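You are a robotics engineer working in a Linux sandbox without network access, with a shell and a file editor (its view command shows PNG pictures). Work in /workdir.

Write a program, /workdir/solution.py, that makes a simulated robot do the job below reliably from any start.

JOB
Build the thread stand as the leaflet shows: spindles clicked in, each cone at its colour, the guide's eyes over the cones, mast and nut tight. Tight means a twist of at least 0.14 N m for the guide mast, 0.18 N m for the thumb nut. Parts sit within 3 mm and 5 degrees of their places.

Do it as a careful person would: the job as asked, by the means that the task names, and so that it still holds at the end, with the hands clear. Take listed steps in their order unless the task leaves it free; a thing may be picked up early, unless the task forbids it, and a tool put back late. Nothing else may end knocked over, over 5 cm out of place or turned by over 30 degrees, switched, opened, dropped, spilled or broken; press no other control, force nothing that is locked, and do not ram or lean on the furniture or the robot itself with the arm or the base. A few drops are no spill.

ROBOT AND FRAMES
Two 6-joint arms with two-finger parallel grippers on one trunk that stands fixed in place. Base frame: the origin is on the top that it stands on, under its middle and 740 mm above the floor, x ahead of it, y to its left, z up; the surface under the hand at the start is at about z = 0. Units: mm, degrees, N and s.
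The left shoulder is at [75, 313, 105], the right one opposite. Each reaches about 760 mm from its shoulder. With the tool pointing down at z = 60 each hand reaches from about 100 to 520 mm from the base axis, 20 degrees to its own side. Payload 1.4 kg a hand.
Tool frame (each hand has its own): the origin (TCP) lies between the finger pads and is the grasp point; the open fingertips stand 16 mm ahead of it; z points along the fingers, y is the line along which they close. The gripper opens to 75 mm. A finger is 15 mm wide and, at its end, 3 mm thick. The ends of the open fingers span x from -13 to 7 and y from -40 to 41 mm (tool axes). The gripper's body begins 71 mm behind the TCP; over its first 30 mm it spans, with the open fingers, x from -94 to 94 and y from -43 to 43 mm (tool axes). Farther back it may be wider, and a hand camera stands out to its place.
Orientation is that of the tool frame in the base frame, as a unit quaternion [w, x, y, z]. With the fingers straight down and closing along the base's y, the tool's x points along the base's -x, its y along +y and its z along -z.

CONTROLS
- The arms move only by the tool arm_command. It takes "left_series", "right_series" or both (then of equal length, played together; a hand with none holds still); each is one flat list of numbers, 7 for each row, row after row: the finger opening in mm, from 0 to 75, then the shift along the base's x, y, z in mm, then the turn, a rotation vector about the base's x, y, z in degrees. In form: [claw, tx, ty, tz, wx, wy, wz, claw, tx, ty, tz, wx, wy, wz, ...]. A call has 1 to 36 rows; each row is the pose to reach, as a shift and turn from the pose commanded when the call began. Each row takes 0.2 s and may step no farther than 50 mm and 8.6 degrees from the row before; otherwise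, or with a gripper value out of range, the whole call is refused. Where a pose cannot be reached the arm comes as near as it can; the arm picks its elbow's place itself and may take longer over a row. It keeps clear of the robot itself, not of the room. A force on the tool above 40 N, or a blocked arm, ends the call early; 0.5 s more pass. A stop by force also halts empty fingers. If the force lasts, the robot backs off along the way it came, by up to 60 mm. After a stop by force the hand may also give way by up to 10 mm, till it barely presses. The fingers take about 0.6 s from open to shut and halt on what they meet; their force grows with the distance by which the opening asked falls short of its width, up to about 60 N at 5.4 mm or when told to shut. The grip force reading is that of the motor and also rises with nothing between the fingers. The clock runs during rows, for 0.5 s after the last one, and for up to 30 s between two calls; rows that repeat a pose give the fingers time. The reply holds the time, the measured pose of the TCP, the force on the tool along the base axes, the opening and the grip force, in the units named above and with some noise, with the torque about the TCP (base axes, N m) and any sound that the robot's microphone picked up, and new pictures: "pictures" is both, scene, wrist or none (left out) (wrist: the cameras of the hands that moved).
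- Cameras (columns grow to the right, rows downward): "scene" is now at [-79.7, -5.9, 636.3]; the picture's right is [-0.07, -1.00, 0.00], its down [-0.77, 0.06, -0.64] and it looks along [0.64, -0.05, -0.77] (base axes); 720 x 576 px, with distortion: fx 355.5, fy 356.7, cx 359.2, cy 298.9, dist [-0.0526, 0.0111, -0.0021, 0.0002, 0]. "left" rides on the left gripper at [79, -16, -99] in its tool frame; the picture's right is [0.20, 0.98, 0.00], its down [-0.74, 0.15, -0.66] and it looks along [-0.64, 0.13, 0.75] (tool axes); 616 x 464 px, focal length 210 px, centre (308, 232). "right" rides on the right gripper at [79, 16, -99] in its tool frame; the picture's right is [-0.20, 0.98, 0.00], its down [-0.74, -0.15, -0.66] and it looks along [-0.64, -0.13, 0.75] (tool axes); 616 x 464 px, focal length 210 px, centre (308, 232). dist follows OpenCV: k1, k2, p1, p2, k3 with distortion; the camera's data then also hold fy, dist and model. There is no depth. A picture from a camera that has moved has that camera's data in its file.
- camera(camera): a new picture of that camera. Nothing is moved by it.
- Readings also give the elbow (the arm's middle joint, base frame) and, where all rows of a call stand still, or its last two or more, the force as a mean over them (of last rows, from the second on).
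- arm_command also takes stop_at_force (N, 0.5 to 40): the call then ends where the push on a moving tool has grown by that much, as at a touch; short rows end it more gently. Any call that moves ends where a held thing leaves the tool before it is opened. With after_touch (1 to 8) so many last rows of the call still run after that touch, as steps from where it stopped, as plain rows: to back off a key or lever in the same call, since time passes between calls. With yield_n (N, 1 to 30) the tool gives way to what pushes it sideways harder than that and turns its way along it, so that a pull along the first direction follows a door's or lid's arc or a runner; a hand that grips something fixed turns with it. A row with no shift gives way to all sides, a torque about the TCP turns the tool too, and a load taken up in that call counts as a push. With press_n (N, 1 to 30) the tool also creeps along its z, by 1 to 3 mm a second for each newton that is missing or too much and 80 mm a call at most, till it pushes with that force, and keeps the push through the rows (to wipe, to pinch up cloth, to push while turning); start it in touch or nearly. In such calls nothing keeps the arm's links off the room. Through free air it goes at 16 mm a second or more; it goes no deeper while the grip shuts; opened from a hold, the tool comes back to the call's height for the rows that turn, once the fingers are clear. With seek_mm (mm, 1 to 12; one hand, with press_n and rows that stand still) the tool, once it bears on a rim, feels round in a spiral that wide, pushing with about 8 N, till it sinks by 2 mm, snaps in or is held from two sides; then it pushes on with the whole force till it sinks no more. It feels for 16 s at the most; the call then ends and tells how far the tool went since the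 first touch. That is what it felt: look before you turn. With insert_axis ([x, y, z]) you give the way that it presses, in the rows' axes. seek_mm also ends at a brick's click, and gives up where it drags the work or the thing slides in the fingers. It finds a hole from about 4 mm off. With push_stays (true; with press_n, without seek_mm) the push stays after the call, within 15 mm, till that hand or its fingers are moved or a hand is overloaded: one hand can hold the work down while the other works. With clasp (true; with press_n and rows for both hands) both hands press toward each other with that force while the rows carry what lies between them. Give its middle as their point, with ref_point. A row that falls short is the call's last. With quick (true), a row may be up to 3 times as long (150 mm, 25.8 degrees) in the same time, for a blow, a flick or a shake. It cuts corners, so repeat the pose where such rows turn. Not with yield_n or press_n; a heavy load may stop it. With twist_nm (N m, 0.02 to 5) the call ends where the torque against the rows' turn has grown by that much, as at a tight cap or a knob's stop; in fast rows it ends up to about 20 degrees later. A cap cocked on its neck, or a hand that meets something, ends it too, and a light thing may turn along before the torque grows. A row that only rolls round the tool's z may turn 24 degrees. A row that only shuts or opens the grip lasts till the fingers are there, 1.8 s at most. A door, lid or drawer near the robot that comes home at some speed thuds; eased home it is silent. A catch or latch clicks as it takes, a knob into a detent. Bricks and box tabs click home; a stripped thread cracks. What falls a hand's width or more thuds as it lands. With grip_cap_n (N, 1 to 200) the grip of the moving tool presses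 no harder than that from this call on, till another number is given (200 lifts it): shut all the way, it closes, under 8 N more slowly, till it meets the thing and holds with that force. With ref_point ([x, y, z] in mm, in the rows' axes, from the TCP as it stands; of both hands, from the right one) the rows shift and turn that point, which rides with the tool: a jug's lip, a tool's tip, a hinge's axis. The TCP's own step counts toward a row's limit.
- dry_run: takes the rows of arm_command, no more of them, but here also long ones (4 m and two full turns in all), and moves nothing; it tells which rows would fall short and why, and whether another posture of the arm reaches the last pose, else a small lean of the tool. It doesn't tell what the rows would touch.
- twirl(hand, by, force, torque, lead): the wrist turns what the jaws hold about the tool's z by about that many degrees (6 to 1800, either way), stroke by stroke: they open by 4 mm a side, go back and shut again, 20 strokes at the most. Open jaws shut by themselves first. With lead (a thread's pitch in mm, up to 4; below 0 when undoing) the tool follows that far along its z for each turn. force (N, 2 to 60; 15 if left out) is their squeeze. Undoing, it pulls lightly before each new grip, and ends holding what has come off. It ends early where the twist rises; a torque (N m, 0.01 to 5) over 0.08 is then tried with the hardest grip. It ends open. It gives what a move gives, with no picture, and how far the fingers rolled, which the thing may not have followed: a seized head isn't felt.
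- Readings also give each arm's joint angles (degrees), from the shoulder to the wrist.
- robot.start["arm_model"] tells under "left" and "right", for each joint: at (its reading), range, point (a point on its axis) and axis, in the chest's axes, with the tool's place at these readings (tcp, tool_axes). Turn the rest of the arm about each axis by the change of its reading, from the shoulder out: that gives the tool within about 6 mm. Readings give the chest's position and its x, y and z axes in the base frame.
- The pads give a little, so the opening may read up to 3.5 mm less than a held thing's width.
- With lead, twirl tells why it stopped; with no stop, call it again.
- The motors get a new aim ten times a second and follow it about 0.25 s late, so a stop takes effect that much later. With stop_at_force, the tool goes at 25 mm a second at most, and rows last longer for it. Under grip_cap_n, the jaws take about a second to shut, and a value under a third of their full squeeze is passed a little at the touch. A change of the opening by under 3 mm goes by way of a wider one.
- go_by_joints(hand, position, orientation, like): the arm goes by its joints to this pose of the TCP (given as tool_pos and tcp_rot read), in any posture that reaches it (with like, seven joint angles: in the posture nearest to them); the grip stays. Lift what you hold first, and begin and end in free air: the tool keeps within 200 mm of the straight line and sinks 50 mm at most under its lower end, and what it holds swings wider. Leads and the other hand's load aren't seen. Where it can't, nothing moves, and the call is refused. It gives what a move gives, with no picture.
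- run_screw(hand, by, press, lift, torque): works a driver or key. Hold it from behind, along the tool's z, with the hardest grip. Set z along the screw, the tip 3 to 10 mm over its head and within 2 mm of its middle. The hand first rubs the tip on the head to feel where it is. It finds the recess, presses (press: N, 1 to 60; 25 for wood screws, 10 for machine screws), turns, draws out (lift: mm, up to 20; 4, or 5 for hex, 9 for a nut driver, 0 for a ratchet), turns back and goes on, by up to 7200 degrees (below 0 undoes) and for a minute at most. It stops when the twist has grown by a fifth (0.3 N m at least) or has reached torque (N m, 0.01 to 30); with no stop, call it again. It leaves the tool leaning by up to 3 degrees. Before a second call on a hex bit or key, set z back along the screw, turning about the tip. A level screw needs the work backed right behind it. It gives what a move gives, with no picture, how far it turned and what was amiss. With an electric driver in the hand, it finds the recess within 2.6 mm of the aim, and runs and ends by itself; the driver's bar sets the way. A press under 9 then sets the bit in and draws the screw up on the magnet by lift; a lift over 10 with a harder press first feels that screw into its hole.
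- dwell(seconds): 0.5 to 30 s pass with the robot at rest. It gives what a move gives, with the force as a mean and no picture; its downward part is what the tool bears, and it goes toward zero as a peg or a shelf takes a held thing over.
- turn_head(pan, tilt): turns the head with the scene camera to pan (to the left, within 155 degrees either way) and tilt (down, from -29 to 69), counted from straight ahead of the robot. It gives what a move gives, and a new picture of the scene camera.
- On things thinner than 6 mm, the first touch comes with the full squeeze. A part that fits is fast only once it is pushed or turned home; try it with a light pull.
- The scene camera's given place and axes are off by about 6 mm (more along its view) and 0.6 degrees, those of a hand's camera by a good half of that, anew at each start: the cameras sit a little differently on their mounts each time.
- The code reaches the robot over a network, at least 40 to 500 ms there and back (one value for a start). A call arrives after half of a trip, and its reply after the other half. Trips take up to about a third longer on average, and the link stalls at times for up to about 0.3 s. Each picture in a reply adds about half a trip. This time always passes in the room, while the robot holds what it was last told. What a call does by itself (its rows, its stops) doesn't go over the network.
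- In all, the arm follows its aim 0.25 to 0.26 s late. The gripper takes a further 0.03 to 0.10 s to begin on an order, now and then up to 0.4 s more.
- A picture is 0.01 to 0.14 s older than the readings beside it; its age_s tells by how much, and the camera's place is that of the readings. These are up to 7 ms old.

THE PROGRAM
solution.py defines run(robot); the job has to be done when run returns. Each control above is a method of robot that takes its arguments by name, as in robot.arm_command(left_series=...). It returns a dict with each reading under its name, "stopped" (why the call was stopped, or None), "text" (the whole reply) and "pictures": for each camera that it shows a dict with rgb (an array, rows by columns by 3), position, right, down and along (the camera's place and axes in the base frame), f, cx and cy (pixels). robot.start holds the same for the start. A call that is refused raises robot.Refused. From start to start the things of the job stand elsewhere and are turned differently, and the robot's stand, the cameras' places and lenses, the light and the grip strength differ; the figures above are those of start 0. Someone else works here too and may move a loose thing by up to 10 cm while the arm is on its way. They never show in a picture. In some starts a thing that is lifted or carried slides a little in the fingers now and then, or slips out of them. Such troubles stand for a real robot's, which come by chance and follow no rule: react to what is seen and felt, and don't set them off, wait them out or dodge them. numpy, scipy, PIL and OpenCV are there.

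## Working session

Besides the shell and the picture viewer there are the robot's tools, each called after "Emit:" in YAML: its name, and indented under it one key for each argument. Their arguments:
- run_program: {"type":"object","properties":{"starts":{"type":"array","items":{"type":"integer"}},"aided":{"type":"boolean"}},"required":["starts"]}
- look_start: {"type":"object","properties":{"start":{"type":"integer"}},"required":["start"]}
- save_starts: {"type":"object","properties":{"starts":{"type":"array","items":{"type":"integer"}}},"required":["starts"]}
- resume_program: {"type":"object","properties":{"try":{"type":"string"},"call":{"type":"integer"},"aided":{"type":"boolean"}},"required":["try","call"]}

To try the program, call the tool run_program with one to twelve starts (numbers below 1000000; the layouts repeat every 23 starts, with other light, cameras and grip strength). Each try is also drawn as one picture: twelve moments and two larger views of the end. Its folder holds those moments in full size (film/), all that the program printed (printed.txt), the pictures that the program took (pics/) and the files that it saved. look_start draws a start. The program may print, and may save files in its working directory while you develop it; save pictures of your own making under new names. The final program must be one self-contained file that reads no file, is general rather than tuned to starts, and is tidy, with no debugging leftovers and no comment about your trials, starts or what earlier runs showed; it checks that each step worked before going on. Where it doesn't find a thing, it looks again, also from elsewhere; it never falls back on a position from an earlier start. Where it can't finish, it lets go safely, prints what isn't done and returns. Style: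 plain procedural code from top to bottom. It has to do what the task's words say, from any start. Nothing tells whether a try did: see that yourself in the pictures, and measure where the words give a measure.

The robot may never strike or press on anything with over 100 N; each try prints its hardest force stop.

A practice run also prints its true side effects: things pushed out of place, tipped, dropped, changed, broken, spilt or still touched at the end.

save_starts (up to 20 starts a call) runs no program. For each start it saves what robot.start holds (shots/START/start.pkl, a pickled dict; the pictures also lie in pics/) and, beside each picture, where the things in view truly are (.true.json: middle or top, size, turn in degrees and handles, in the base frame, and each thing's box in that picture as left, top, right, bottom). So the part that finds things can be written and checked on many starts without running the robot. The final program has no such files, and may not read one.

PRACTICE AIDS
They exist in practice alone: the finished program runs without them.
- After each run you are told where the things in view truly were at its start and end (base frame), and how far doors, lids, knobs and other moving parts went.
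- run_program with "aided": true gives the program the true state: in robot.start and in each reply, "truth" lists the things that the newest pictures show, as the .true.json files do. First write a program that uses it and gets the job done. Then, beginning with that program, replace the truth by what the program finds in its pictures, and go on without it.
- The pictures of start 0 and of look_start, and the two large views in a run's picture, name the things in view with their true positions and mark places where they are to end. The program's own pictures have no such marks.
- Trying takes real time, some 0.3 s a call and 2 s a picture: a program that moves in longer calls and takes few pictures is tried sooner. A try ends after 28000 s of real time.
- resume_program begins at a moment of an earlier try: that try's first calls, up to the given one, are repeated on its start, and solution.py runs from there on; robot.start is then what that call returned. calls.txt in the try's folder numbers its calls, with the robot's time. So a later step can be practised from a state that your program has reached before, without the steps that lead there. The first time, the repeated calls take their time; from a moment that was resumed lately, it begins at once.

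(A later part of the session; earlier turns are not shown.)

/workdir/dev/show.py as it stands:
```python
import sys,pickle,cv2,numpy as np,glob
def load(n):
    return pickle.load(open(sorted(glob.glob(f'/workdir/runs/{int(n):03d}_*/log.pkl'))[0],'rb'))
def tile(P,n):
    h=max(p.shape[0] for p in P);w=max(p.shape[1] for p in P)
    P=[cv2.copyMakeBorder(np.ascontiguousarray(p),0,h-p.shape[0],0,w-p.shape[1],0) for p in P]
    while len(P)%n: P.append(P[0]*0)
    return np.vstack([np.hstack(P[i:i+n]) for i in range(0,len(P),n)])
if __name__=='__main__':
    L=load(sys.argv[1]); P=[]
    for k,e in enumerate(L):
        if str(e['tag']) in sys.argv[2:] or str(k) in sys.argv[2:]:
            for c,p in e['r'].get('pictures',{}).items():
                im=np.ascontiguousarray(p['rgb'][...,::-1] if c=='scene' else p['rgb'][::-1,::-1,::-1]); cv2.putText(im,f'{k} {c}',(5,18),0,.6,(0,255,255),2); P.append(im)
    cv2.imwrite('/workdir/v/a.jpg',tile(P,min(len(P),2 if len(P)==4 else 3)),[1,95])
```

```bash
cd /workdir && cat src/p7*.py src/p9*.py
```

```text
# ------------------------------------------------------------------ choosing how to hold a part

GRIPS = {
    "mast": dict(height=155, width=28, opening=54, depth=4, rise=60, tilt=45),
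    "spindle": dict(height=84, width=12, opening=34, depth=6, rise=50, tilt=25),
    "pad": dict(height=8, width=56, opening=75, depth=0, rise=35, tilt=30),
    "adapter": dict(height=9, width=35, opening=58, depth=0, rise=50, tilt=30),
    "guide": dict(height=10, width=31.5, opening=52, depth=1, rise=35, tilt=35),
    "nut": dict(height=18, width=30, opening=54, depth=2, rise=40, tilt=45),
    **{colour: dict(height=80, width=44, opening=68, depth=4, rise=55, tilt=35) for colour in COLOURS},
}
RELEASE_LEANS_DEG = {"mast": [0, 91], "spindle": [90, 60], "pad": [0], "adapter": [0, 99], "guide": [0, 55],
                     "nut": [0, 90, 102], **{colour: [0, 94.5] for colour in COLOURS}}
SPINS = np.arange(0, 360, 15) * DEG
QUARTERS = np.arange(4) * np.pi / 2
NO_PLAN = dict(cost=np.inf)


def spun(pose, angle):
    return pose[0], pose[1] @ rot_z(angle)


def fallen(name):
    return lean(part_pose(name)) > 30 * DEG


def grips_for(kind, all_round=False):
    """Poses of the tool in the frame of a part that it grips, each with what speaks against it.

    For a part that has fallen over they go all round it, and there are shallower ones.
    """
    usual, found = GRIPS[kind], []
    for tilt in range(-180, 180, 5) if all_round else range(-40, 81, 10):
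        for depth in {usual["depth"], 0} if all_round and kind in ("spindle", "nut") else [usual["depth"]]:
            for spin in (-15, 0, 15) if kind == "guide" else [0]:
                axes = tool_axes(spin * DEG, tilt * DEG)
                grip = usual["height"] * UP - axes @ [1.5 - 0.7 * depth, 0, 11.5 - depth], axes
                if gaps_to(placed(grip, BODY_BALLS), (FRUSTA[kind], []))[:-1].min() > 4:
                    found.append((grip, min(((tilt - usual["tilt"]) / 30) ** 2, 5) + 0.3 * (usual["depth"] - depth)))
    return found


def stance_cost(hand, pose, opening, rise, world):
    """How awkward and tight a tool pose is, with the way straight up from it; infinite where it won't do.

    A pose at which a grip has failed before costs more.
    """
    palm = pose[0] - pose[1] @ TOOL - SHOULDER[hand]
    if norm(palm[:2]) < 60 or joint_margin(inverse(hand, pose)) < -8 * DEG:
        return np.inf
    stops = [joints_for(hand, raised(pose, height)) for height in (rise, 0)]
    margin = min(map(joint_margin, stops))
    if margin < 1.5 * DEG or abs(stops[1][0]) > 115 * DEG:
        return np.inf
    balls = [arm_balls(hand, joints, opening) for joints in np.linspace(*stops, int(rise / 70) + 2)]
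    body = gaps_to(np.vstack([group for groups in balls for group in groups[1:4]]), world)
    if body.min() < 4:
        return np.inf
    body = np.r_[body, upper_arm_room(balls[-1][0], world), min(self_room(hand, joints, opening) for joints in stops)]
    fingers = gaps_to(np.vstack([groups[4] for groups in balls]), world)
    if body.min() < 4 or fingers.min() < -2 or fingers[:len(world[0])].min() < 0.5:
        return np.inf
    failures = sum(norm(place - pose[0]) < 15 and norm(axes - pose[1]) < 0.5 for place, axes in ARMS[hand]["failed"])
    return (8 * np.exp(-body / 8).sum() + 4 * np.exp(-fingers[:len(world[0])] / 4).sum() + 3 * np.exp(-margin / (6 * DEG))
            + 0.4 * (stops[1][4] ** 2 + stops[1][5] ** 2) + 2 * np.exp((60 - norm(palm[:2])) / 15) + 2 * failures)


def best_spin(hand, pose, grip, spins, opening, rise, world):
    """The cheapest stance at a part in this pose, of those spun round its axis in which the fingers close level: cost and spin."""
    tools = [(chain(spun(pose, spin), grip), spin) for spin in spins]
    return min([(stance_cost(hand, tool, opening, rise, world) + 10 * abs(tool[1][2, 1]), spin) for tool, spin in tools
                if abs(tool[1][2, 1]) < 0.15 and tool[1][2, 2] < 0.1], default=(np.inf, 0.0))


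def seat_on(base, place, entry=0.0, stop=0.0, axes=np.eye(3)):
    """A place on the plate or, with None, the table. A part meets its pin or hole at the height entry and is let go at stop."""
    return dict(base=base, pose=(np.array(place, float), axes), entry=entry, stop=stop)


def seat_pose(seat, height=0.0, spin=0.0):
    return raised(spun(chain(frame_of(seat["base"]), seat["pose"]), spin), height)


def place_cost(hand, kind, grip, seat, world):
    """The cost of setting a part that is so gripped on a seat, and the spin that the part is to have there."""
    return best_spin(hand, seat_pose(seat, seat["stop"]), grip, QUARTERS if kind == "guide" and seat["base"] else SPINS,
                     GRIPS[kind]["width"] + 14, max(seat["entry"] - seat["stop"] + 15, GRIPS[kind]["rise"] - 10), world)


def endings(kind, seat, grips, world):
    """For each hand and grip, the plan to set a part that is already so held on a seat."""
    return [dict(hand=hand, grip=grip, seat=seat,
                 cost=against * (1 if seat["base"] else 0.2) + place_cost(hand, kind, grip, seat, world)[0])
            for hand in SIDE for grip, against in grips]


def best_pick(name, pose, plans, world, best=NO_PLAN):
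    """The cheapest of these plans once the part's being picked up at a pose is counted in, if it beats the best so far."""
    kind = PARTS[name]["kind"]
    for plan in sorted(plans, key=lambda plan: plan["cost"]):
        if plan["cost"] < best["cost"]:
            cost, spin = best_spin(plan["hand"], pose, plan["grip"], QUARTERS if kind == "guide" else SPINS,
                                   GRIPS[kind]["opening"], GRIPS[kind]["rise"], world)
            if plan["cost"] + cost < best["cost"]:
                best = dict(plan, name=name, cost=plan["cost"] + cost, grip=chain((np.zeros(3), rot_z(spin)), plan["grip"]))
    return best


def stopovers(name, leans_deg, *near):
    """Seats at some roomy spots on the table, well apart, the nearest to these points first."""
    kind, world = PARTS[name]["kind"], surroundings(name)
    size = max(norm(SKIN[kind][:, :2], axis=1).max(), MIDDLE[kind][2] * any(leans_deg))
    grid, spots = np.mgrid[130:480:20, -440:560:20, 0:1].reshape(3, -1).T.astype(float), []
    room = np.array([gaps_to(np.r_[place + 5 * UP, size][None], world)[:-1].min() for place in grid])
    reach = np.min([norm((grid - SHOULDER[hand])[:, :2], axis=1) for hand in SIDE], 0)
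    rank = sum(norm(grid - point, axis=1) for point in near) + 8 * np.maximum(70 - room, 0) + 3 * np.maximum(250 - reach, 0)
    for index in np.argsort(rank):
        if room[index] > 22 and all(norm(grid[index] - spot) > 100 for spot in spots):
            spots.append(grid[index])
    poses = [standing_on(kind, spot, rot_z(yaw * DEG) @ rot_y(lean_deg * DEG)) for lean_deg in leans_deg
             for spot in spots[:4 if lean_deg else 7] for yaw in range(0, 360, 60 if lean_deg else 360)]
    return [seat_on(None, place, axes=axes) for place, axes in poses]


def relay(name, seat, grips, best):
    """The first move of the cheapest way to a seat by up to three stopovers, if that beats the best plan so far."""
    kind, pose, world = PARTS[name]["kind"], part_pose(name), surroundings(name)
    leans_deg = RELEASE_LEANS_DEG[kind][:None if fallen(name) or kind == "spindle" else 1]
    stops, onward = stopovers(name, leans_deg, pose[0], seat_pose(seat)[0]), endings(kind, seat, grips, world)
    for count in range(3):
        if best["cost"] < 9 + 10 * count:
            break
        plans = onward
        for stop in stops:
            rest = resting(kind, stop["pose"])
            cost = best_pick(name, rest, plans, world, best)["cost"] + 4 + 10 * abs(lean(rest) - lean(stop["pose"]))
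            if cost < best["cost"]:
                stop["endings"] = stop.get("endings") or endings(kind, stop, grips, world)
                onward = [dict(new, cost=new["cost"] + cost) if new["cost"] + cost < old["cost"] else old
                          for old, new in zip(onward, stop["endings"])]
        best = best_pick(name, pose, onward, world, best)
    return best


def next_move(names, seat):
    """The plan for one of these like parts: straight to the seat, or first to a handier place or posture on the table."""
    kind, best = PARTS[names[0]]["kind"], NO_PLAN
    grips = grips_for(kind, any(map(fallen, names)))
    plans = endings(kind, seat, grips, surroundings(*names[:len(names) == 1]))
    for name in names:
        best = best_pick(name, part_pose(name), plans, surroundings(name), best)
    for count, name in enumerate(names):
        if best["cost"] > 9 + 6 * count:
            best = relay(name, seat, grips_for(kind, fallen(name) or kind == "spindle"), best)
    return best


def hardest_first(seats):
    """Orders pairs of kind and seat so that the ones which their neighbours would hinder most come first."""
    frusta, boxes = surroundings()

    def cost(kind, seat):
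        world = np.vstack([frusta_at(other, seat_pose(place)) for other, place in seats if place is not seat] + [frusta]), boxes
        return min(plan["cost"] for plan in endings(kind, seat, grips_for(kind), world))
    return sorted(seats, key=lambda pair: -cost(*pair)) if len(seats) > 1 else seats


# ------------------------------------------------------------------ the job

def occupant(kind, seat):
    """The part of this kind that is already on the seat's pin or in its hole, if any."""
    return next((name for name, part in PARTS.items() if part["kind"] == kind and part["holder"] and off_axis(name, seat) < 5
                 and height_over(name, seat) < seat["entry"] - 2.5 and lean(part_pose(name)) < 15 * DEG), None)


def fetch(kind, seat):
    """Brings a part of this kind to the mouth of its seat, if need be by way of a handier place. Returns hand and name."""
    for _ in range(4):
        names = [name for name in PART_KINDS if PART_KINDS[name] == kind and not PARTS.get(name, {}).get("holder")]
        if all(name in missing() and not (name in PARTS and in_rack(name)) for name in names):
            survey()
            if names[0] in missing():
                seek(names[0])
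        names = [name for name in names if name not in missing() or (name in PARTS and in_rack(name))]
        if not names:
            raise Trouble(f"no {kind} is to be found")
        plan = next_move(names, seat)
        if plan is NO_PLAN:
            raise Trouble(f"there is no way to get hold of the {kind}")
        hand, name = plan["hand"], plan["name"]
        dbg("PLAN", name, hand, plan["cost"], np.arctan2(-plan["grip"][1][2, 0], -plan["grip"][1][2, 2]) / DEG, part_pose(name)[0], plan["seat"]["pose"][0])
        pick(hand, name, plan["grip"])
        if plan["seat"] is seat:
            ROBOT["heard"] = ""
            insert(hand, name, seat)
            return hand, name
        set_down(hand, name, plan["seat"])
    raise Trouble(f"the {kind} can't be brought to its place")


def recover(kind, seat):
    """Frees the hands after a step has gone wrong, and looks where everything is."""
    for hand, arm in ARMS.items():
        name = held_by(hand)
        if name:
            set_grip(hand, 0)
        if name and arm["gap"] < 3:
            if name == occupant(kind, seat):
                set_part(name, kind, spun(seat["pose"], heading(part_pose(name)[1])), pose_spread(1, 6, 2, 10), "plate")
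            else:
                hand_over(name, None)
                PARTS[name]["misses"] = 3
                snap(hand), snap("scene")  # dbg
        elif name and name == occupant(kind, seat):
            let_go(hand, name, "plate")
        elif name:
            set_down(hand, name, seat_on(None, free_spots(name, part_pose(name)[0])[0]))
        if arm["grip"] == 0:
            set_grip(hand, GRIPS[kind]["opening"])
    survey()


def install(kind, seat, fasten):
    """Puts a part of this kind in its place, and tries again after anything that goes wrong."""
    for attempt in range(6):
        keep_state(f"{kind} {seat['pose'][0]}")
        try:
            if attempt:
                recover(kind, seat)
            else:
                glance()
            name = occupant(kind, seat)
            if name:
                plan = direct_plan(name, part_pose(name), dict(seat, entry=0))
                if plan is NO_PLAN:
                    raise Trouble(f"there is no way to get hold of the {kind}")
                hand = plan["hand"]
                grasp(hand, name, plan["grip"])
            else:
                hand, name = fetch(kind, seat)
            fasten(hand, name, seat)
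            inspect(hand, name, seat)
            return
        except Trouble as trouble:
            print(f"Trying again, as {trouble}.")
            dbg("TROUBLE", trouble)
            if "to be found" in str(trouble): raise  # dbg
    raise Trouble(f"the {kind} could not be put in its place")


def steps():
    """The leaflet's steps, each with what it needs: its parts' kinds and seats, and the way to fasten them."""
    holes = HOLE_OFFSET * CORNERS
    return [("mast", [("mast", seat_on("plate", (0, 0, 0), 13))], screw_on),
            ("spindles", [("spindle", seat_on("plate", hole - 12 * UP, 12)) for hole in holes], click_in),
            ("felt pads", [("pad", seat_on("plate", hole, 94, 32)) for hole in holes], slide_on),
            ("adapters", [("adapter", seat_on("plate", hole + 10 * UP, 84, 22)) for hole in holes], slide_on),
            ("cones", [(colour, seat_on("plate", hole + 10 * UP, 84))
                       for colour, hole in zip(PARTS["plate"]["colours"], holes)], slide_on),
            ("guide", [("guide", seat_on("plate", 165 * UP, 26))], slide_on),
            ("thumb nut", [("nut", seat_on("plate", 181 * UP, 10))], screw_on)]


def run(robot):
    start_belief()
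    start_arms(robot)
    for hand in SIDE:
        park_high(hand)
    survey()
    for hand in SIDE:
        park(OTHER[hand])
        calibrate(hand)
    dbg("missing", missing())
    for title, seats, fasten in steps():
        for kind, seat in hardest_first(seats):
            install(kind, seat, fasten)
    for hand in SIDE:
        park(hand)
    snap("scene")  # dbg
```

```bash
cd /workdir && cat src/p8*.py; cat dev/head.py dev/wrap.py dev/build.sh dev/smoke.py
```

```text
# ------------------------------------------------------------------ picking up

def miss_of(pose, goal):
    """The shift and turn from a pose to a goal."""
    return np.r_[goal[0] - pose[0], turn_vector(goal[1] @ pose[1].T)]


def settle(hand, pose_of, goal, spread, tries=5):
    """Nudges the arm until a pose that rides with the tool is within a spread of its goal. Returns the distance left."""
    allowed = np.diag(1 / spread)
    for _ in range(tries):
        miss = miss_of(pose_of(), goal)
        dbg("   miss", miss[:3], miss[3:] / DEG)
        if norm(allowed @ miss) < 1:
            break
        nudge(hand, pose_of()[0], miss, allowed)
    return norm(pose_of()[0] - goal[0])


def shift(hand, goal, speed=0.5, learn=True):
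    follow(hand, straight(hand, goal, speed), learn)


def note_grasp(hand, name):
    """The part now rides with the hand, and the shut fingers have centred it between them."""
    hand_over(name, hand)
    doubt(name, np.r_[0.7, 2.5, 0.7, np.array([2, 1.2, 2]) * DEG])
    PARTS[name]["handled"] = True

    def pinched():
        return chain(own_pose(name), (GRIPS[PARTS[name]["kind"]]["height"] * UP, np.eye(3)))
    rates, (place, axes) = sensitivity(pinched, [name]), pinched()
    rows = np.array([rates[1], np.cross(axes[:, 2], [0, 1, 0]) @ rates[3:]])
    information = np.diag(1 / np.array([0.3, 0.4 * DEG]) ** 2)
    fuse(rows, information, -information @ [place[1], axes[1, 2]])


def grasp(hand, name, grip):
    """Goes to a part, makes sure that it is there, and shuts the fingers on it."""
    kind, arm = PARTS[name]["kind"], ARMS[hand]

    def aim():
        return chain(part_pose(name), grip)
    arm["failed"].append(aim())
    park(OTHER[hand])
    arm["grip"] = GRIPS[kind]["opening"]
    travel(hand, joints_for(hand, raised(aim(), GRIPS[kind]["rise"])))
    view = look(hand, name, reach=280)
    if view["seen"][name] is False:
        raise Trouble(f"the {kind} is not where it was")
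    find_missing(view, [other for other, seen in view["seen"].items() if seen is False])
    if room_for(hand)(joints_for(hand, raised(aim(), 15))) < -4:
        raise Trouble(f"something is in the way to the {kind}")
    shift(hand, raised(aim(), 3), 0.3)
    if look(hand, name, reach=0)["seen"][name] is False:
        raise Trouble(f"the {kind} is not between the fingers")
    if settle(hand, lambda: tool_pose(hand), aim(), pose_spread(1.2, 1.2, 1.5, 4)) > 5:
        raise Trouble(f"the fingers don't get to the {kind}")
    set_grip(hand, 0)
    dbg("gap", arm["gap"], miss_of(tool_pose(hand), aim())[:3])
    if abs(arm["gap"] + 1.5 - GRIPS[kind]["width"]) > 5:
        raise Trouble(f"the fingers missed the {kind}")
    arm["failed"].pop()
    note_grasp(hand, name)


def check_hold(hand, *also):
    """Makes sure that the part is still in the fingers, and sees how it lies there."""
    name = held_by(hand)
    before = own_pose(name)  # dbg
    if ARMS[hand]["gap"] < 3:
        raise Trouble(f"the {PARTS[name]['kind']} slipped out of the fingers")
    view = look(hand, name, *also, reach=0)
    if not view["seen"][name] and measure(view, name, 0.55, 3.5 * looseness(name)) is False:
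        raise Trouble(f"the {PARTS[name]['kind']} has shifted in the fingers")
    dbg("  held", ARMS[hand]["gap"], miss_of(before, own_pose(name)) / np.r_[1, 1, 1, DEG, DEG, DEG])


def pick(hand, name, grip):
    grasp(hand, name, grip)
    shift(hand, raised(tool_pose(hand), GRIPS[PARTS[name]["kind"]]["rise"]), 0.3)
    check_hold(hand)


# ------------------------------------------------------------------ setting down

def carrying(hand, goal):
    """The tool's pose that brings the held part to a pose."""
    return chain(goal, invert(own_pose(held_by(hand))))


def height_over(name, seat):
    return (part_pose(name)[0] - seat_pose(seat)[0])[2]


def off_axis(name, seat):
    return norm((part_pose(name)[0] - seat_pose(seat)[0])[:2])


def bring_over(hand, name, seat):
    """Carries the held part over its seat. Returns the spin that it is to have there."""
    kind = PARTS[name]["kind"]
    costs = place_costs(hand, kind, invert(own_pose(name)), seat, surroundings(name))
    spin = min(costs, key=costs.get)
    if costs[spin] == np.inf:
        raise Trouble(f"the {kind} is held so that it can't be set in place")
    travel(hand, joints_for(hand, carrying(hand, seat_pose(seat, seat["entry"] + 15, spin))))
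    return spin


def insert(hand, name, seat):
    """Brings the held part to its seat and lowers it into the hole or onto the pin."""
    kind, entry, spin = PARTS[name]["kind"], seat["entry"], bring_over(hand, name, seat)
    spread = (pose_spread(0.6, 2.5, 1.5, 1.5) if kind == "guide" else
              pose_spread(0.6, 2.5, 1, 10) if kind in ("mast", "spindle", "nut") else pose_spread(1.1, 3, 2, 10))
    below = ["plate"] + [other for other, part in PARTS.items() if part["holder"] == "plate" and off_axis(other, seat) < 10]
    check_hold(hand, *below)
    for attempt in range(10):
        shift(hand, carrying(hand, seat_pose(seat, entry + 4, spin)), 0.2)
        check_hold(hand, *below)
        place, axes = seat_pose(seat, entry, spin)
        goal = place + 0.6 * np.sqrt(max(attempt - 1, 0)) * rot_z(2.4 * attempt)[:, 0], axes
        settle(hand, lambda: part_pose(name), raised(goal, 3), spread * (1 + (kind in COLOURS)))
        for push in (8, 14):
            shift(hand, carrying(hand, raised(goal, -push)), 0.08, learn=False)
            dbg("  lowered", miss_of(seat_pose(seat, entry), part_pose(name))[:3], ARMS[hand]["force"])
            if height_over(name, seat) < entry - 3.2:
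                check_hold(hand, *below)
                dbg("  lowered", miss_of(seat_pose(seat, entry), part_pose(name))[:3], lean(part_pose(name)) / DEG)
                if height_over(name, seat) < entry - 2.5 and off_axis(name, seat) < 5:
                    return
    raise Trouble(f"the {kind} does not go on")


def lower(hand, name, seat, height, speed):
    """Takes the held part down its pin to a height over its seat. Returns the pose that it is to have there."""
    spin = heading(seat_pose(seat)[1].T @ part_pose(name)[1])
    goal = seat_pose(seat, height, spin - wrap(spin, np.pi / 2) * (name == "guide" and seat["base"] == "plate"))
    shift(hand, carrying(hand, goal), speed, learn=False)
    return goal


def withdraw(hand, height):
    joints = ARMS[hand]["joints"]
    follow(hand, paced(hand, [lifted(hand, joints, part) for part in np.linspace(0, height, 6)], 0.4))


def let_go(hand, name, holder):
    """Opens the fingers and draws them up, clear of the part."""
    grip = GRIPS[PARTS[name]["kind"]]
    if PARTS[name]["holder"] == hand:
        hand_over(name, holder)
    set_grip(hand, min(grip["width"] + 18, 75))
    withdraw(hand, grip["rise"])


def set_down(hand, name, seat):
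    """Sets the held part on the table."""
    bring_over(hand, name, seat)
    check_hold(hand)
    settle(hand, lambda: part_pose(name), lower(hand, name, seat, 5, 0.2), pose_spread(5, 2, 1.5, 10))
    lower(hand, name, seat, -3, 0.08)
    hand_over(name, None)
    place, spin = part_pose(name)[0], heading(seat["pose"][1].T @ part_pose(name)[1])
    set_part(name, PARTS[name]["kind"], (np.r_[place[:2], seat["pose"][0][2]], seat_pose(seat, 0, spin)[1]),
             pose_spread(4, 0.1, 0.1, 3))
    let_go(hand, name, None)
    if look(hand, name, reach=220)["seen"][name] is False:
        raise Trouble(f"the {PARTS[name]['kind']} did not stay as it was set down")


# ------------------------------------------------------------------ fastening

def inspect(hand, name, seat):
    """Sees how a part sits that was let go on its pin or in its hole."""
    kind = PARTS[name]["kind"]
    spread = pose_spread(0.2, 2, 0.4, 0) if kind in ("mast", "spindle", "nut") else pose_spread(1, 3, 1, 3)
    set_part(name, kind, spun(seat["pose"], heading(own_pose(name)[1])), spread, "plate")
    view = look(hand, "plate", name, reach=220)
    seen = view["seen"][name]
    if not seen:
        seen = measure(view, name, 0.6, pose_spread(1, 30, 4, 3))
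    dbg("PLACED", name, view["seen"][name], seen, own_pose(name)[0] - seat["pose"][0], lean(own_pose(name)) / DEG, wrap(heading(own_pose(name)[1]), np.pi / 2) / DEG)
    if seen is False:
        hand_over(name, None)
        raise Trouble(f"the {kind} is not in its place")
    if not sits_well(name, seat):
        raise Trouble(f"the {kind} does not sit well")


def sits_well(name, seat):
    askew = name == "guide" and abs(wrap(heading(own_pose(name)[1]), np.pi / 2)) > 2 * DEG
    return norm(own_pose(name)[0] - seat["pose"][0]) < 2.5 and lean(own_pose(name)) < 3.5 * DEG and not askew


def press(hand, point, force):
    """Presses straight down at a point for a moment."""
    joints = ARMS[hand]["joints"]
    way = np.linalg.solve(jacobian(hand, joints, point), np.r_[-UP, 0, 0, 0])
    rest, push = joints + leads(hand, joints, way), pushing(hand, joints, point, -force * UP)
    play(hand, [rest + share * push for share in (0.2, 0.4, 0.6, 0.8, 1, 1)])
    dbg("  press", force, ARMS[hand]["force"], miss_of(pose_at(hand, joints), tool_pose(hand))[:3])
    relax(hand)


def click_in(hand, name, seat):
    """Presses a spindle, harder and harder, until it is heard to click."""
    lower(hand, name, seat, 0, 0.08)
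    for force in (6, 9, 13, 18):
        press(hand, part_pose(name)[0], force)
        if "snap" in ROBOT["heard"] or "click" in ROBOT["heard"]:
            let_go(hand, name, "plate")
            return
        check_hold(hand, "plate")
    raise Trouble("the spindle does not click in")


def slide_on(hand, name, seat):
    """Takes a part down its pin, well centred, as far as there is room for the hand."""
    if not seat["stop"]:
        goal = lower(hand, name, seat, 6, 0.2)
        check_hold(hand, "plate")
        settle(hand, lambda: part_pose(name), goal, pose_spread(0.9, 3, 1.5, 1 if name == "guide" else 10), 3)
    lower(hand, name, seat, seat["stop"] - 2, 0.15)
    dbg("  down", miss_of(seat_pose(seat, seat["stop"]), part_pose(name))[:3], ARMS[hand]["force"])
    let_go(hand, name, "plate")


def holds_twist(hand, point):
    """Whether the gripped part stands firm against a steady clockwise twist well above the one asked for."""
    joints = ARMS[hand]["joints"]
    way = np.linalg.solve(jacobian(hand, joints, point), np.r_[0, 0, 0, -UP])
    for torque in (0.35, 0.5, 0.65):
        rest, twist = joints + leads(hand, joints, way), pushing(hand, joints, point, 0 * UP, -torque * UP)
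        play(hand, [rest + 0.7 * twist] + [rest + twist] * 3)
        dbg("  twist", torque, ARMS[hand]["torque"], ARMS[hand]["force"], miss_of(pose_at(hand, joints), tool_pose(hand))[5] / DEG)
        firm = ARMS[hand]["torque"][2] > 0.38
        if firm:
            break
    relax(hand)
    return firm


def screw_on(hand, name, seat):
    """Turns a part down its thread, stroke by stroke, until it is tight."""
    kind = PARTS[name]["kind"]
    lower(hand, name, seat, max(height_over(name, seat) - 6, 0), 0.08)
    grip, middle = invert(own_pose(name)), bearing(hand, seat_pose(seat)[0])
    grip = chain((np.zeros(3), rot_z(np.arctan2(grip[1][0, 1], grip[1][1, 1]))), grip)
    set_part(name, kind, raised(seat["pose"], height_over(name, seat)), pose_spread(0.2, 1.5, 0.2, 0), "plate")

    def joints_at(angle):
        return joints_for(hand, chain((part_pose(name)[0], rot_z(angle)), grip))

    def arc(end, speed):
        across = tool_pose(hand)[1][:, 1]
        now = middle + wrap(np.arctan2(-across[0], across[1]) - middle)
        return paced(hand, [joints_at(angle) for angle in np.linspace(now, end, 30)], speed)

    def end_of_arc(step):
        angle, world = middle, surroundings(name)
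        while abs(angle - middle) < 80 * DEG and joint_margin(joints_at(angle + step)) > 5 * DEG and stance_cost(
                hand, pose_at(hand, joints_at(angle + step)), GRIPS[kind]["opening"], 0, world) < 9:
            angle += step
        return angle
    first, last = end_of_arc(2 * DEG), end_of_arc(-2 * DEG)
    dbg("screw", height_over(name, seat), first / DEG, last / DEG)
    set_grip(hand, 0, 20)
    for stroke in range(45):
        place, near_end = part_pose(name)[0], height_over(name, seat) < 1.8
        path = arc(last, 0.6 if near_end else 0.9)
        commands = [command + pushing(hand, joints, place, -2 * UP) for command, joints in zip(led(hand, path), path)]
        stopped = play(hand, commands + [commands[-1], path[-1] + ARMS[hand]["ease"]], twist_nm=0.25)["stopped"]
        dbg("  stroke", stroke, ARMS[hand]["torque"], miss_of(seat_pose(seat), chain(tool_pose(hand), invert(grip)))[:3], ARMS[hand]["gap"])
        tight = stopped and holds_twist(hand, place)
        set_grip(hand, GRIPS[kind]["width"] + 18)
        doubt(name, pose_spread(0, 0.7, 0, 0))
        if stopped or stroke % 2 == 0:
            look(hand, *(["mast", "guide"] if kind == "nut" else []), name, "plate", reach=0)
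            dbg("  height", height_over(name, seat), wrap(heading(own_pose("guide")[1]), np.pi / 2) / DEG)
        if tight and height_over(name, seat) < 2:
            withdraw(hand, GRIPS[kind]["rise"])
            return
        follow(hand, arc(first, 1))
        set_grip(hand, 0, 20)
    raise Trouble(f"the {kind} does not get tight")


import os as _os; _os.environ["OMP_NUM_THREADS"]=_os.environ["OPENBLAS_NUM_THREADS"]="1"


# ---- development wrapper (not part of the final program)
import pickle as _pickle, time as _time, os as _os, traceback as _tb, sys as _sys
np.set_printoptions(suppress=True, linewidth=170, precision=2)
cv2.setNumThreads(1)
_LOG = []
_NOTES = []
def dbg(*a):
    line = f"[{len(_LOG) - 1}] " + " ".join(f"{x:.2f}" if isinstance(x, float) else str(x) for x in a)
    _NOTES.append(line)
    if _os.environ.get("ECHO"): print(line)
    elif not _os.environ.get("REPLAY"): open("dbg.txt", "a").write(line + "\n")
_STATE = ("BELIEF", "PARTS", "ARMS", "WOOD", "RACK_HOLES", "BOXES", "JOB")
def keep_state(tag=""):
    dbg("STATE", tag)
    if not _os.environ.get("REPLAY"):
        _pickle.dump({k: globals()[k] for k in _STATE if k in globals()}, open(f"state_{len(_LOG) - 1}.pkl", "wb"))
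        _pickle.dump(_LOG, open("log.pkl", "wb"))
def load_state(blob):
    for k, v in _pickle.loads(blob).items():
        globals()[k].clear()
        (globals()[k].extend if isinstance(v, list) else globals()[k].update)(v)
def _lite(r):
    r = dict(r)
    r["pictures"] = {c: {k: v for k, v in p.items() if k != "rgb"} for c, p in (r.get("pictures") or {}).items()}
    return r
class _Logged:
    def __init__(self, robot):
        self.robot, self.start, self.Refused = robot, robot.start, robot.Refused
        _LOG.append(dict(name="start", args={}, r=_lite(robot.start)))
    def __getattr__(self, name):
        def call(**k):
            t = _time.time()
            f, who = _sys._getframe(1), []
            while f and f.f_code.co_name != "run": who.append(f.f_code.co_name); f = f.f_back
            e = dict(name=name, args=k, who=who[::-1], cpu=_time.process_time(), cmd={h: a.get("command") for h, a in ARMS.items()}, band={h: np.copy(a.get("band")) for h, a in ARMS.items()})
            try: r = getattr(self.robot, name)(**k)
            except self.Refused as x:
                _LOG.append(dict(e, r=None, refused=str(x))); dbg("REFUSED", name, str(x)[:200]); raise
            _LOG.append(dict(e, r=_lite(r), dt=_time.time() - t))
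            if r.get("stopped"): dbg("STOPPED", r["stopped"])
            for line in r["text"].split("\n"):
                if not line.startswith(("clock", "left_", "right_", "chest", "head pan", "left joints", "right joints")) and name != "camera" and line.strip(): dbg("TEXT", line[:200])
            return r
        return call
_run = run
def run(robot):
    t = _time.time()
    try: _run(_Logged(robot))
    except Exception:
        dbg(_tb.format_exc()); print(_tb.format_exc()[-600:])
    finally:
        keep_state("end"); print("calls", len(_LOG), "cpu", round(_time.process_time()), "real", round(_time.time() - t))
def resume(robot, path):
    load_state(open(path, "rb").read()); ROBOT["robot"] = robot; note_reply(robot.start)
#!/bin/bash
# build.sh [extra files...] : development build with the logging wrapper
cd /workdir; cat dev/head.py src/p*.py "$@" dev/wrap.py > solution.py; python3 -m py_compile solution.py && wc -l solution.py
"""Kinematic stand-in for the robot: finds Python errors and planning dead ends. smoke.py LAYOUT|RUN:START ..."""
__name__='x'
exec(open('t7.py').read())
import collections
def keep_state(*a): pass
CL=[0,0]
def play(hand,commands,**o):
    arm=ARMS[hand]; arm['command']=commands[-1]; note_joints(hand,commands[-1]-arm['ease']); CL[0]+=1; CL[1]+=.5+.2*len(commands)
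    arm['force']=np.zeros(3); arm['torque']=np.array([0,0,.5]); ROBOT['heard']='snap'
    arm['gap']=arm['grip']
    if arm['grip']==0:
        p=tool_pose(hand)[0]; n=min((n for n in PARTS if n!='plate'),key=lambda n:norm(chain(part_pose(n),(GRIPS[PARTS[n]['kind']]['height']*UP,I))[0]-p)); arm['gap']=GRIPS[PARTS[n]['kind']]['width']-1.5
        if 'twist_nm' in o:
            BELIEF['mean'][BELIEF['slots'][n][2]]-=1; return dict(stopped='torque')
    return dict(stopped=None)
def act(*a,**k): pass
def take_stand(h): pass
def snap(c): return {}
def look(c,*f,reach=0): return dict(seen=collections.defaultdict(lambda:True,plate=True))
def measure(*a,**k): return True
def find_missing(*a): pass
for i in sys.argv[1:]:
    load(i); NOTES.clear(); t0=time.time(); CL[:]=0,0
    for a in ARMS.values(): a.update(command=a['joints'],ease=np.zeros(6),friction=np.ones(6),gap=75)
    PARTS['plate'].setdefault('colours',['red','blue','green','yellow'])
    for h in SIDE: park(OTHER[h]); calibrate(h)
    try:
      for title,seats,fasten in steps():
        for kind,seat in hardest_first(seats):
            if any(p['kind']==kind and not p['holder'] for p in PARTS.values()): install(kind,seat,fasten)
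            else: set_part(next(n for n in PART_KINDS if PART_KINDS[n]==kind and n not in PARTS),kind,seat['pose'],pose_spread(1,1,1,1),'plate')
      for h in SIDE: park(h)
    except Trouble as x: print('FAILED',x)
    print(i,CL,'cpu',round(time.time()-t0),'tight travels',[round(n[3]) for n in NOTES if n[0]=='  travel' and n[3]<0],'screw',[round(n[2]-n[3]) for n in NOTES if n[0]=='screw'],[(n[1],round(n[3])) for n in NOTES if n[0]=='PLAN' and n[3]>7])
```

```bash
cd /workdir/dev && cat ins.py && python3 ins.py 17 3 | cut -c1-220 | head -90; cat t7.py | head -50; cat lib.py
```

```text
"""insertion attempts: aim (xy before lowering) and outcome"""
import sys,re,glob,numpy as np
for d in sorted(glob.glob(f'/workdir/runs/{int(sys.argv[1]):03d}_*')):
    if len(sys.argv)>3 and d.split('start')[-1] not in sys.argv[3:]: continue
    cur=None
    def flush():
        if cur and len(cur[1])>=int(sys.argv[2]): print(d.split('start')[-1],cur[0],*cur[1])
    last=''
    for l in open(d+'/dbg.txt'):
        nums=lambda s:[float(x) for x in re.findall(r'-?\d+\.\d*',s)]
        if 'PLAN' in l: flush(); w=l.split(); n=nums(l); cur=(f"{w[0]}{w[2][:3]} {'L' if 'left' in l else 'R'}{n[1]:.0f} ({n[-3]:.0f},{n[-2]:.0f})",[])
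        if ' lowered ' in l and cur and l.count('[')==3:
            n=nums(l); s=f"({n[0]:.1f},{n[1]:.1f},{n[2]:.0f})"
            if 'lowered' in last or 'held' in last and False: cur[1][-1]+=f">{n[2]:.0f}"
            else: cur[1].append(s)
        last=l
    flush()
47 [51]mas R40 (0,0) (-0.0,0.3,-2)>-2 (2.2,1.4,-3)>-3 (2.0,1.6,-3)>-9
49 [462]spi L20 (56,-56) (-1.8,-0.1,-3)>-3 (-0.7,0.1,-3) (0.3,1.5,-13)
49 [634]pad L40 (-56,-56) (0.9,-0.6,-1)>-1 (1.5,0.1,-1)>-1 (0.7,-2.4,-1)>-1 (2.0,-1.1,-0)>-1 (-0.4,-0.8,-0)>-1 (2.0,-2.6,-0)>-0 (1.0,1.8,-6)
49 [694]ada L40 (56,56) (0.1,-0.6,-1)>-1 (1.2,-1.8,-0)>-1 (0.3,-2.2,-7)
49 [779]ada L40 (-56,-56) (1.7,-0.5,-0)>-0 (1.4,0.1,-0)>-0 (1.4,-1.0,0)>-0 (1.8,0.6,0)>-12
52 [428]ada L40 (-56,-56) (0.5,-0.3,0)>0 (0.2,-0.8,0)>0 (1.2,-1.0,0)>-12
54 [586]spi L50 (56,56) (13.2,-22.6,15)>15 (14.1,-11.8,10)>8 (9.7,-12.6,4)>-1
59 [715]pad L0 (-56,56) (-0.8,-1.1,-1)>-2 (-1.1,-1.6,-1)>-2 (-2.4,-1.2,-1)>-2 (-0.1,1.7,-6)
59 [824]ada L0 (-56,56) (-1.0,-0.6,-1)>-2 (-0.4,-1.0,-1)>-2 (-1.0,-0.8,-2)>-2 (-1.2,0.1,-1)>-2 (-1.3,-0.6,-2)>-2 (0.5,1.0,-6)
65 [602]ada L10 (56,56) (-0.3,0.3,-1)>-1 (-1.2,0.5,-1)>-1 (-0.8,-0.5,-1)>-1 (-0.5,-0.1,-1)>-7
65 [648]ada L40 (-56,56) (-0.9,-1.1,-1)>-2 (-0.8,-0.7,-1)>-2 (-0.6,-1.3,-1)>-13
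65 [854]gui L30 (0,0) (-0.3,0.2,-1)>-1 (0.0,0.8,-0)>-1 (0.2,-0.8,-0)>-4
68 [1422]spi L20 (56,-56) (-1.9,0.5,-1)>-2 (-1.6,0.6,-1) (2.7,-1.1,-11)
"""offline planning: t7.py RUN:START [fall]"""
exec(open('lib.py').read())
I=np.eye(3)
def load(f):
    import rp
    load_at(f,min(int(x.split('_')[-1][:-4]) for x in glob.glob(rp.folder(f)+'/state_*.pkl')))
    for h in SIDE: ARMS[h].update(joints=PARKED[h],grip=75,failed=[])
def tl(p): return f"{p['hand'][0].upper()}{np.arctan2(-p['grip'][1][2,0],-p['grip'][1][2,2])/DEG:.0f}/{p['cost']:.0f}" if 'grip' in p else 'NONE'
if __name__=='__main__':
  rng=np.random.default_rng(int(os.environ.get('SEED',0)))
  for i in sys.argv[1:]:
    load(i)
    steps=[[('mast',seat_on('plate',[0,0,0],13))]]+[[(k or COLOURS[c],seat_on('plate',56*CORNERS[c]+z*UP,d,s)) for c in range(4)] for k,z,d,s in (('spindle',-11,11,0),('pad',0,95,32),('adapter',10,85,22),(None,10,85,0))]+[[('guide',seat_on('plate',[0,0,165],26))],[('nut',seat_on('plate',[0,0,181],10))]]
    o=[];t0=time.time()
    for step in steps:
      victim=rng.integers(len(step))
      for j,(k,seat) in enumerate(hardest_first(step)):
        names=[n for n in PARTS if PARTS[n]['kind']==k and PARTS[n]['holder']!='plate']; t=time.time()
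        if not names: set_part(next(n for n in PART_KINDS if PART_KINDS[n]==k and n not in PARTS),k,seat['pose'],pose_spread(1,1,1,1),'plate'); continue
        s=k[:2]+':'
        if os.environ.get('FALL') and j==victim and k!='pad':
            names=names[:1]; n=names[0]; a=rng.choice([x for x in RESTING_LEANS_DEG[k] if x]); p0=part_pose(n)[0]
            for _ in range(200):
                u=rng.random(); sp=(p0*u+(1-u)*seat_pose(seat)[0]+rng.normal(0,40,3))*[1,1,0]; y=rng.uniform(0,360); P=standing_on(k,sp+17*over_plate(sp)*UP,rot_z(y*DEG)@rot_y(a*DEG))
                if gaps_to(placed(P,SKIN[k]),surroundings(n))[:-1].min()>-1: break
            set_part(n,k,P,pose_spread(1,1,1,1)); s+=f"fell{a}@{sp[:2].round()}{'P'*int(over_plate(sp))}y{y:.0f} "
        for _ in range(5):
            p=next_move(names,seat); s+=tl(p)
            if 'grip' not in p or p['seat'] is seat: break
            s+=f">{middle_of(k,p['seat']['pose'])[:2]}l{lean(p['seat']['pose'])/DEG:.0f} "; set_part(p['name'],k,resting(k,p['seat']['pose']),pose_spread(1,1,1,1))
        if 'grip' not in p: s+=str(part_pose(names[0])[0][:2].round())
        if os.environ.get('ALL') or 'NONE' in s or '>' in s or 'fell' in s or p['cost']>6: o.append(s+f" ({time.time()-t:.0f}s);")
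        set_part(p.get('name',names[0]),k,seat['pose'],pose_spread(1,1,1,1),'plate')
    print(i,*o,round(time.time()-t0),flush=True)
import os,sys,glob,pickle,json,time
sys.path.insert(0,'/workdir/dev')
from show import tile
for _f in sorted(glob.glob('/workdir/src/p*.py')): exec(compile(open(_f).read(),_f,'exec'))
def dbg(*a):
    if os.environ.get("ECHO"): print(*a)
    NOTES.append(a)
NOTES=[]
np.set_printoptions(suppress=True,linewidth=190,precision=2)
def ortho(view,name,rgb,w=40,z0=-8,z1=None,s=6,draw=True):
    kind=PARTS[name]['kind'];pose=PARTS[name]['fit']['pose'] if PARTS[name].get('fit') else part_pose(name); eye=camera_pose(view)[0]
    z1=z1 or HEIGHT[kind]+8; c=pose[0]+pose[1][:,2]*(z0+z1)/2
    d=(c-eye)/norm(c-eye); u=np.cross(d,pose[1][:,2]);u/=norm(u); v=np.cross(u,d); hh=max((z1-z0)/2,w*.8)
    a,b=np.meshgrid(np.arange(-w,w,1/s),np.arange(hh,-hh,-1/s))
    im=cv2.remap(np.ascontiguousarray(rgb[...,::-1]),np.float32(pixels_of(view,c+a[...,None]*u+b[...,None]*v)),None,cv2.INTER_CUBIC); im=(255*(im/255)**.7).astype(np.uint8)
    if draw:
      for X in outline(view,kind,pose,standing_frusta(name))[0]:
        r=X-eye; Y=eye+r*((c-eye)@d)/(r@d)-c; cv2.circle(im,(int((Y@u+w)*s+.5),int((hh-Y@v)*s+.5)),1,(255,0,255),-1)
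    return im
def overlay(view,rgb,names=None,s=1):
    im=np.ascontiguousarray(rgb[...,::-1]).copy(); im[cv2.Canny(view['hidden'].astype(np.uint8)*255,50,100)>0]=(255,255,0); im=cv2.resize(im,None,fx=s,fy=s,interpolation=cv2.INTER_CUBIC)
    for n in names or PARTS:
        X=outline(view,PARTS[n]['kind'],part_pose(n),standing_frusta(n))[0]
        for u,v in ((pixels_of(view,X)+.5)*s).astype(int): im[v:v+1+(s>1),u:u+1+(s>1)]=(255,0,255)
    return im if view['camera']=='scene' else np.ascontiguousarray(im[::-1,::-1])
def report():
    sd=np.sqrt(np.diag(BELIEF['cov']))
    for h in SIDE:
        sc=np.r_[np.full(18,1/DEG),1,1,1,np.full(3,1/DEG),1,1,1,np.full(3,1/DEG)]; v=value(h)*sc; s=sd[BELIEF['slots'][h]]*sc
        print(h,'off',v[:6],'flex',v[7:11],'play',v[12:18],'seat',v[18:24],'foot',v[24:],'sd',s[18:21])
    print('scene',value('scene')*np.r_[1,1,1,np.full(3,1/DEG)],'plate',part_pose('plate')[0],heading(part_pose('plate')[1])/DEG)
def load_at(f,i):
    """belief of the last saved state at or before call i"""
    import rp
    d=rp.folder(f); n=max(k for k in (int(x.split('_')[-1][:-4]) for x in glob.glob(d+'/state_*.pkl')) if k<=i); S=pickle.load(open(f'{d}/state_{n}.pkl','rb'))
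    start_belief(); EMPTY_SPOTS.clear(); row=S.pop('RACK_HOLES',None)
    for k,v in S.items():
        if k in globals(): globals()[k].clear(); (globals()[k].extend if isinstance(v,list) else globals()[k].update)(v)
    if row is not None:
        for p in PARTS.values(): p['unsure']=False
        (m,ax),_=BOXES.pop('rack'); set_part('rack','rack',(np.r_[m[:2],RACK_TOP],ax),pose_spread(3,.1,.1,2))
        for s in RACK_HOLES:
            if not PARTS[s].get('handled'): set_part(s,'spindle',(RACK_HOLES[s]-PIN*UP,np.eye(3)),pose_spread(.3,.2,.2,0),'rack',PIN)
    global LOG,FILES,AT
    LOG,FILES=rp.pics(d); AT=n
def view_at(i):
    global AT
    for e in LOG[AT+1:i+1]:
        if e['r']: note_reply(e['r'])
    AT=i; c=next(iter(LOG[i]['r']['pictures'])); rgb=cv2.imread(FILES[i,c])[...,::-1]
    v=make_view(c,dict(LOG[i]['r']['pictures'][c],rgb=rgb)); v['raw']=rgb; return v
def zoom(v,name,size=400,s=2):
    im=overlay(v,v['raw'],[name] if name in PARTS else ['plate'],s); c=pixels_of(v,middle_of(PART_KINDS[name],part_pose(name)) if name in PARTS else LOST[name])*s
    if v['camera']!='scene': c=np.array(im.shape[1::-1])-c
    return cv2.getRectSubPix(im,(size,size),tuple(map(float,np.clip(c,0,im.shape[1::-1]))))
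```

```bash
cd /workdir && ls runs | tail -14; cat runs/017_*/dbg.txt | grep -o "plate:[YN?]" | sort | uniq -c; grep -c "plate:N" runs/017_*/dbg.txt; grep -h PLACED runs/017_*/dbg.txt | grep -v spindle | cut -c1-90 | awk 'NR%3==0' | head -40; ls runs/017_start49
```

```text
015_start0
016_start0
017_start47
017_start48
017_start49
017_start52
017_start53
017_start54
017_start55
017_start58
017_start59
017_start63
017_start65
017_start68
    568 plate:?
   1432 plate:Y
runs/017_start47/dbg.txt:0
runs/017_start48/dbg.txt:0
runs/017_start49/dbg.txt:0
runs/017_start52/dbg.txt:0
runs/017_start53/dbg.txt:0
runs/017_start54/dbg.txt:0
runs/017_start55/dbg.txt:0
runs/017_start58/dbg.txt:0
runs/017_start59/dbg.txt:0
runs/017_start63/dbg.txt:0
runs/017_start65/dbg.txt:0
runs/017_start68/dbg.txt:0
[429] PLACED mast True True [-0.03  0.02  0.5 ] 0.30 -0.00
[633] PLACED pad 2 True True [ 0.35  0.59 -1.14] 0.34 30.01
[750] PLACED adapter 0 True True [ 0.45  1.23 -0.88] 1.31 15.49
[847] PLACED red True True [-0.22  0.96 -1.36] 0.28 -29.41
[931] PLACED green True True [-0.38 -0.59 -0.07] 0.20 14.93
[143] PLACED mast True True [-0.02 -0.01  0.42] 0.31 0.00
[326] PLACED pad 3 True True [ 0.01  0.65 -0.97] 0.95 -15.48
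[403] PLACED adapter 1 True True [ 0.22 -0.15 -1.04] 0.30 -44.84
[495] PLACED red True True [-1.2   0.49  0.57] 0.17 -15.35
[601] PLACED green True True [-0.88  1.56 -0.3 ] 0.97 16.16
[553] PLACED mast True True [-0.02 -0.01 -0.08] 0.19 0.00
[385] PLACED pad 1 True True [ 0.19 -0.13 -0.49] 0.82 -30.25
[463] PLACED adapter 1 True True [0.93 0.41 0.27] 0.35 29.47
[545] PLACED adapter 3 True True [ 0.1   0.31 -0.05] 0.47 -15.01
[640] PLACED green True True [0.22 0.23 0.2 ] 1.32 29.35
[981] PLACED nut True True [-0.04 -0.02  0.73] 0.14 -0.00
[355] PLACED pad 0 True True [ 0.7  -0.22 -0.89] 0.89 14.39
[436] PLACED adapter 3 True True [ 0.39 -0.    0.03] 0.37 30.13
[512] PLACED adapter 0 True True [ 0.03  0.5  -0.26] 0.35 0.65
[600] PLACED green True True [-0.58  0.14 -0.21] 0.67 29.25
[919] PLACED nut True True [-0.01 -0.04 -0.95] 0.15 -0.00
[779] PLACED pad 1 True True [ 0.2  -0.01 -1.04] 0.71 29.67
[870] PLACED adapter 0 True True [0.66 0.35 1.38] 0.46 29.84
[136] PLACED mast True True [ 0.02 -0.01  0.12] 0.14 -0.00
[318] PLACED pad 0 True True [-0.1  -0.63 -0.72] 0.87 29.47
[434] PLACED adapter 0 True True [0.04 0.53 0.29] 0.71 15.11
[509] PLACED red True True [-1.77 -0.19  0.89] 0.33 -14.91
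[602] PLACED green True True [ 0.49 -0.2   0.16] 1.05 29.31
[531] PLACED pad 1 True True [ 0.32 -0.63 -0.65] 0.88 -30.10
[601] PLACED pad 0 True True [ 0.22  0.19 -0.7 ] 0.91 -44.09
[709] PLACED adapter 3 True True [ 0.3   0.07 -0.73] 0.31 -44.67
[797] PLACED yellow True True [-1.25  0.05  0.41] 0.42 14.58
[901] PLACED guide True True [0.39 0.18 0.44] 0.77 1.12
[1536] PLACED pad 1 True True [ 0.49 -0.03 -0.42] 0.79 -30.02
[1616] PLACED pad 3 True True [-0.08 -0.4  -1.19] 0.45 -29.72
[1693] PLACED adapter 2 True True [-0.16  0.19  0.04] 0.82 15.48
[1775] PLACED blue True True [-0.3  -0.84 -1.34] 0.29 -15.16
[1867] PLACED guide True True [ 0.48 -0.17  0.71] 0.07 0.86
calls.txt
dbg.txt
film
film.png
log.pkl
pics
printed.txt
solution.py
state_1334.pkl
state_1343.pkl
state_1693.pkl
state_33.pkl
state_364.pkl
state_429.pkl
state_461.pkl
state_500.pkl
state_528.pkl
state_556.pkl
state_580.pkl
state_607.pkl
state_633.pkl
state_693.pkl
state_728.pkl
state_750.pkl
state_778.pkl
state_818.pkl
state_847.pkl
state_878.pkl
state_905.pkl
state_931.pkl
state_966.pkl
```

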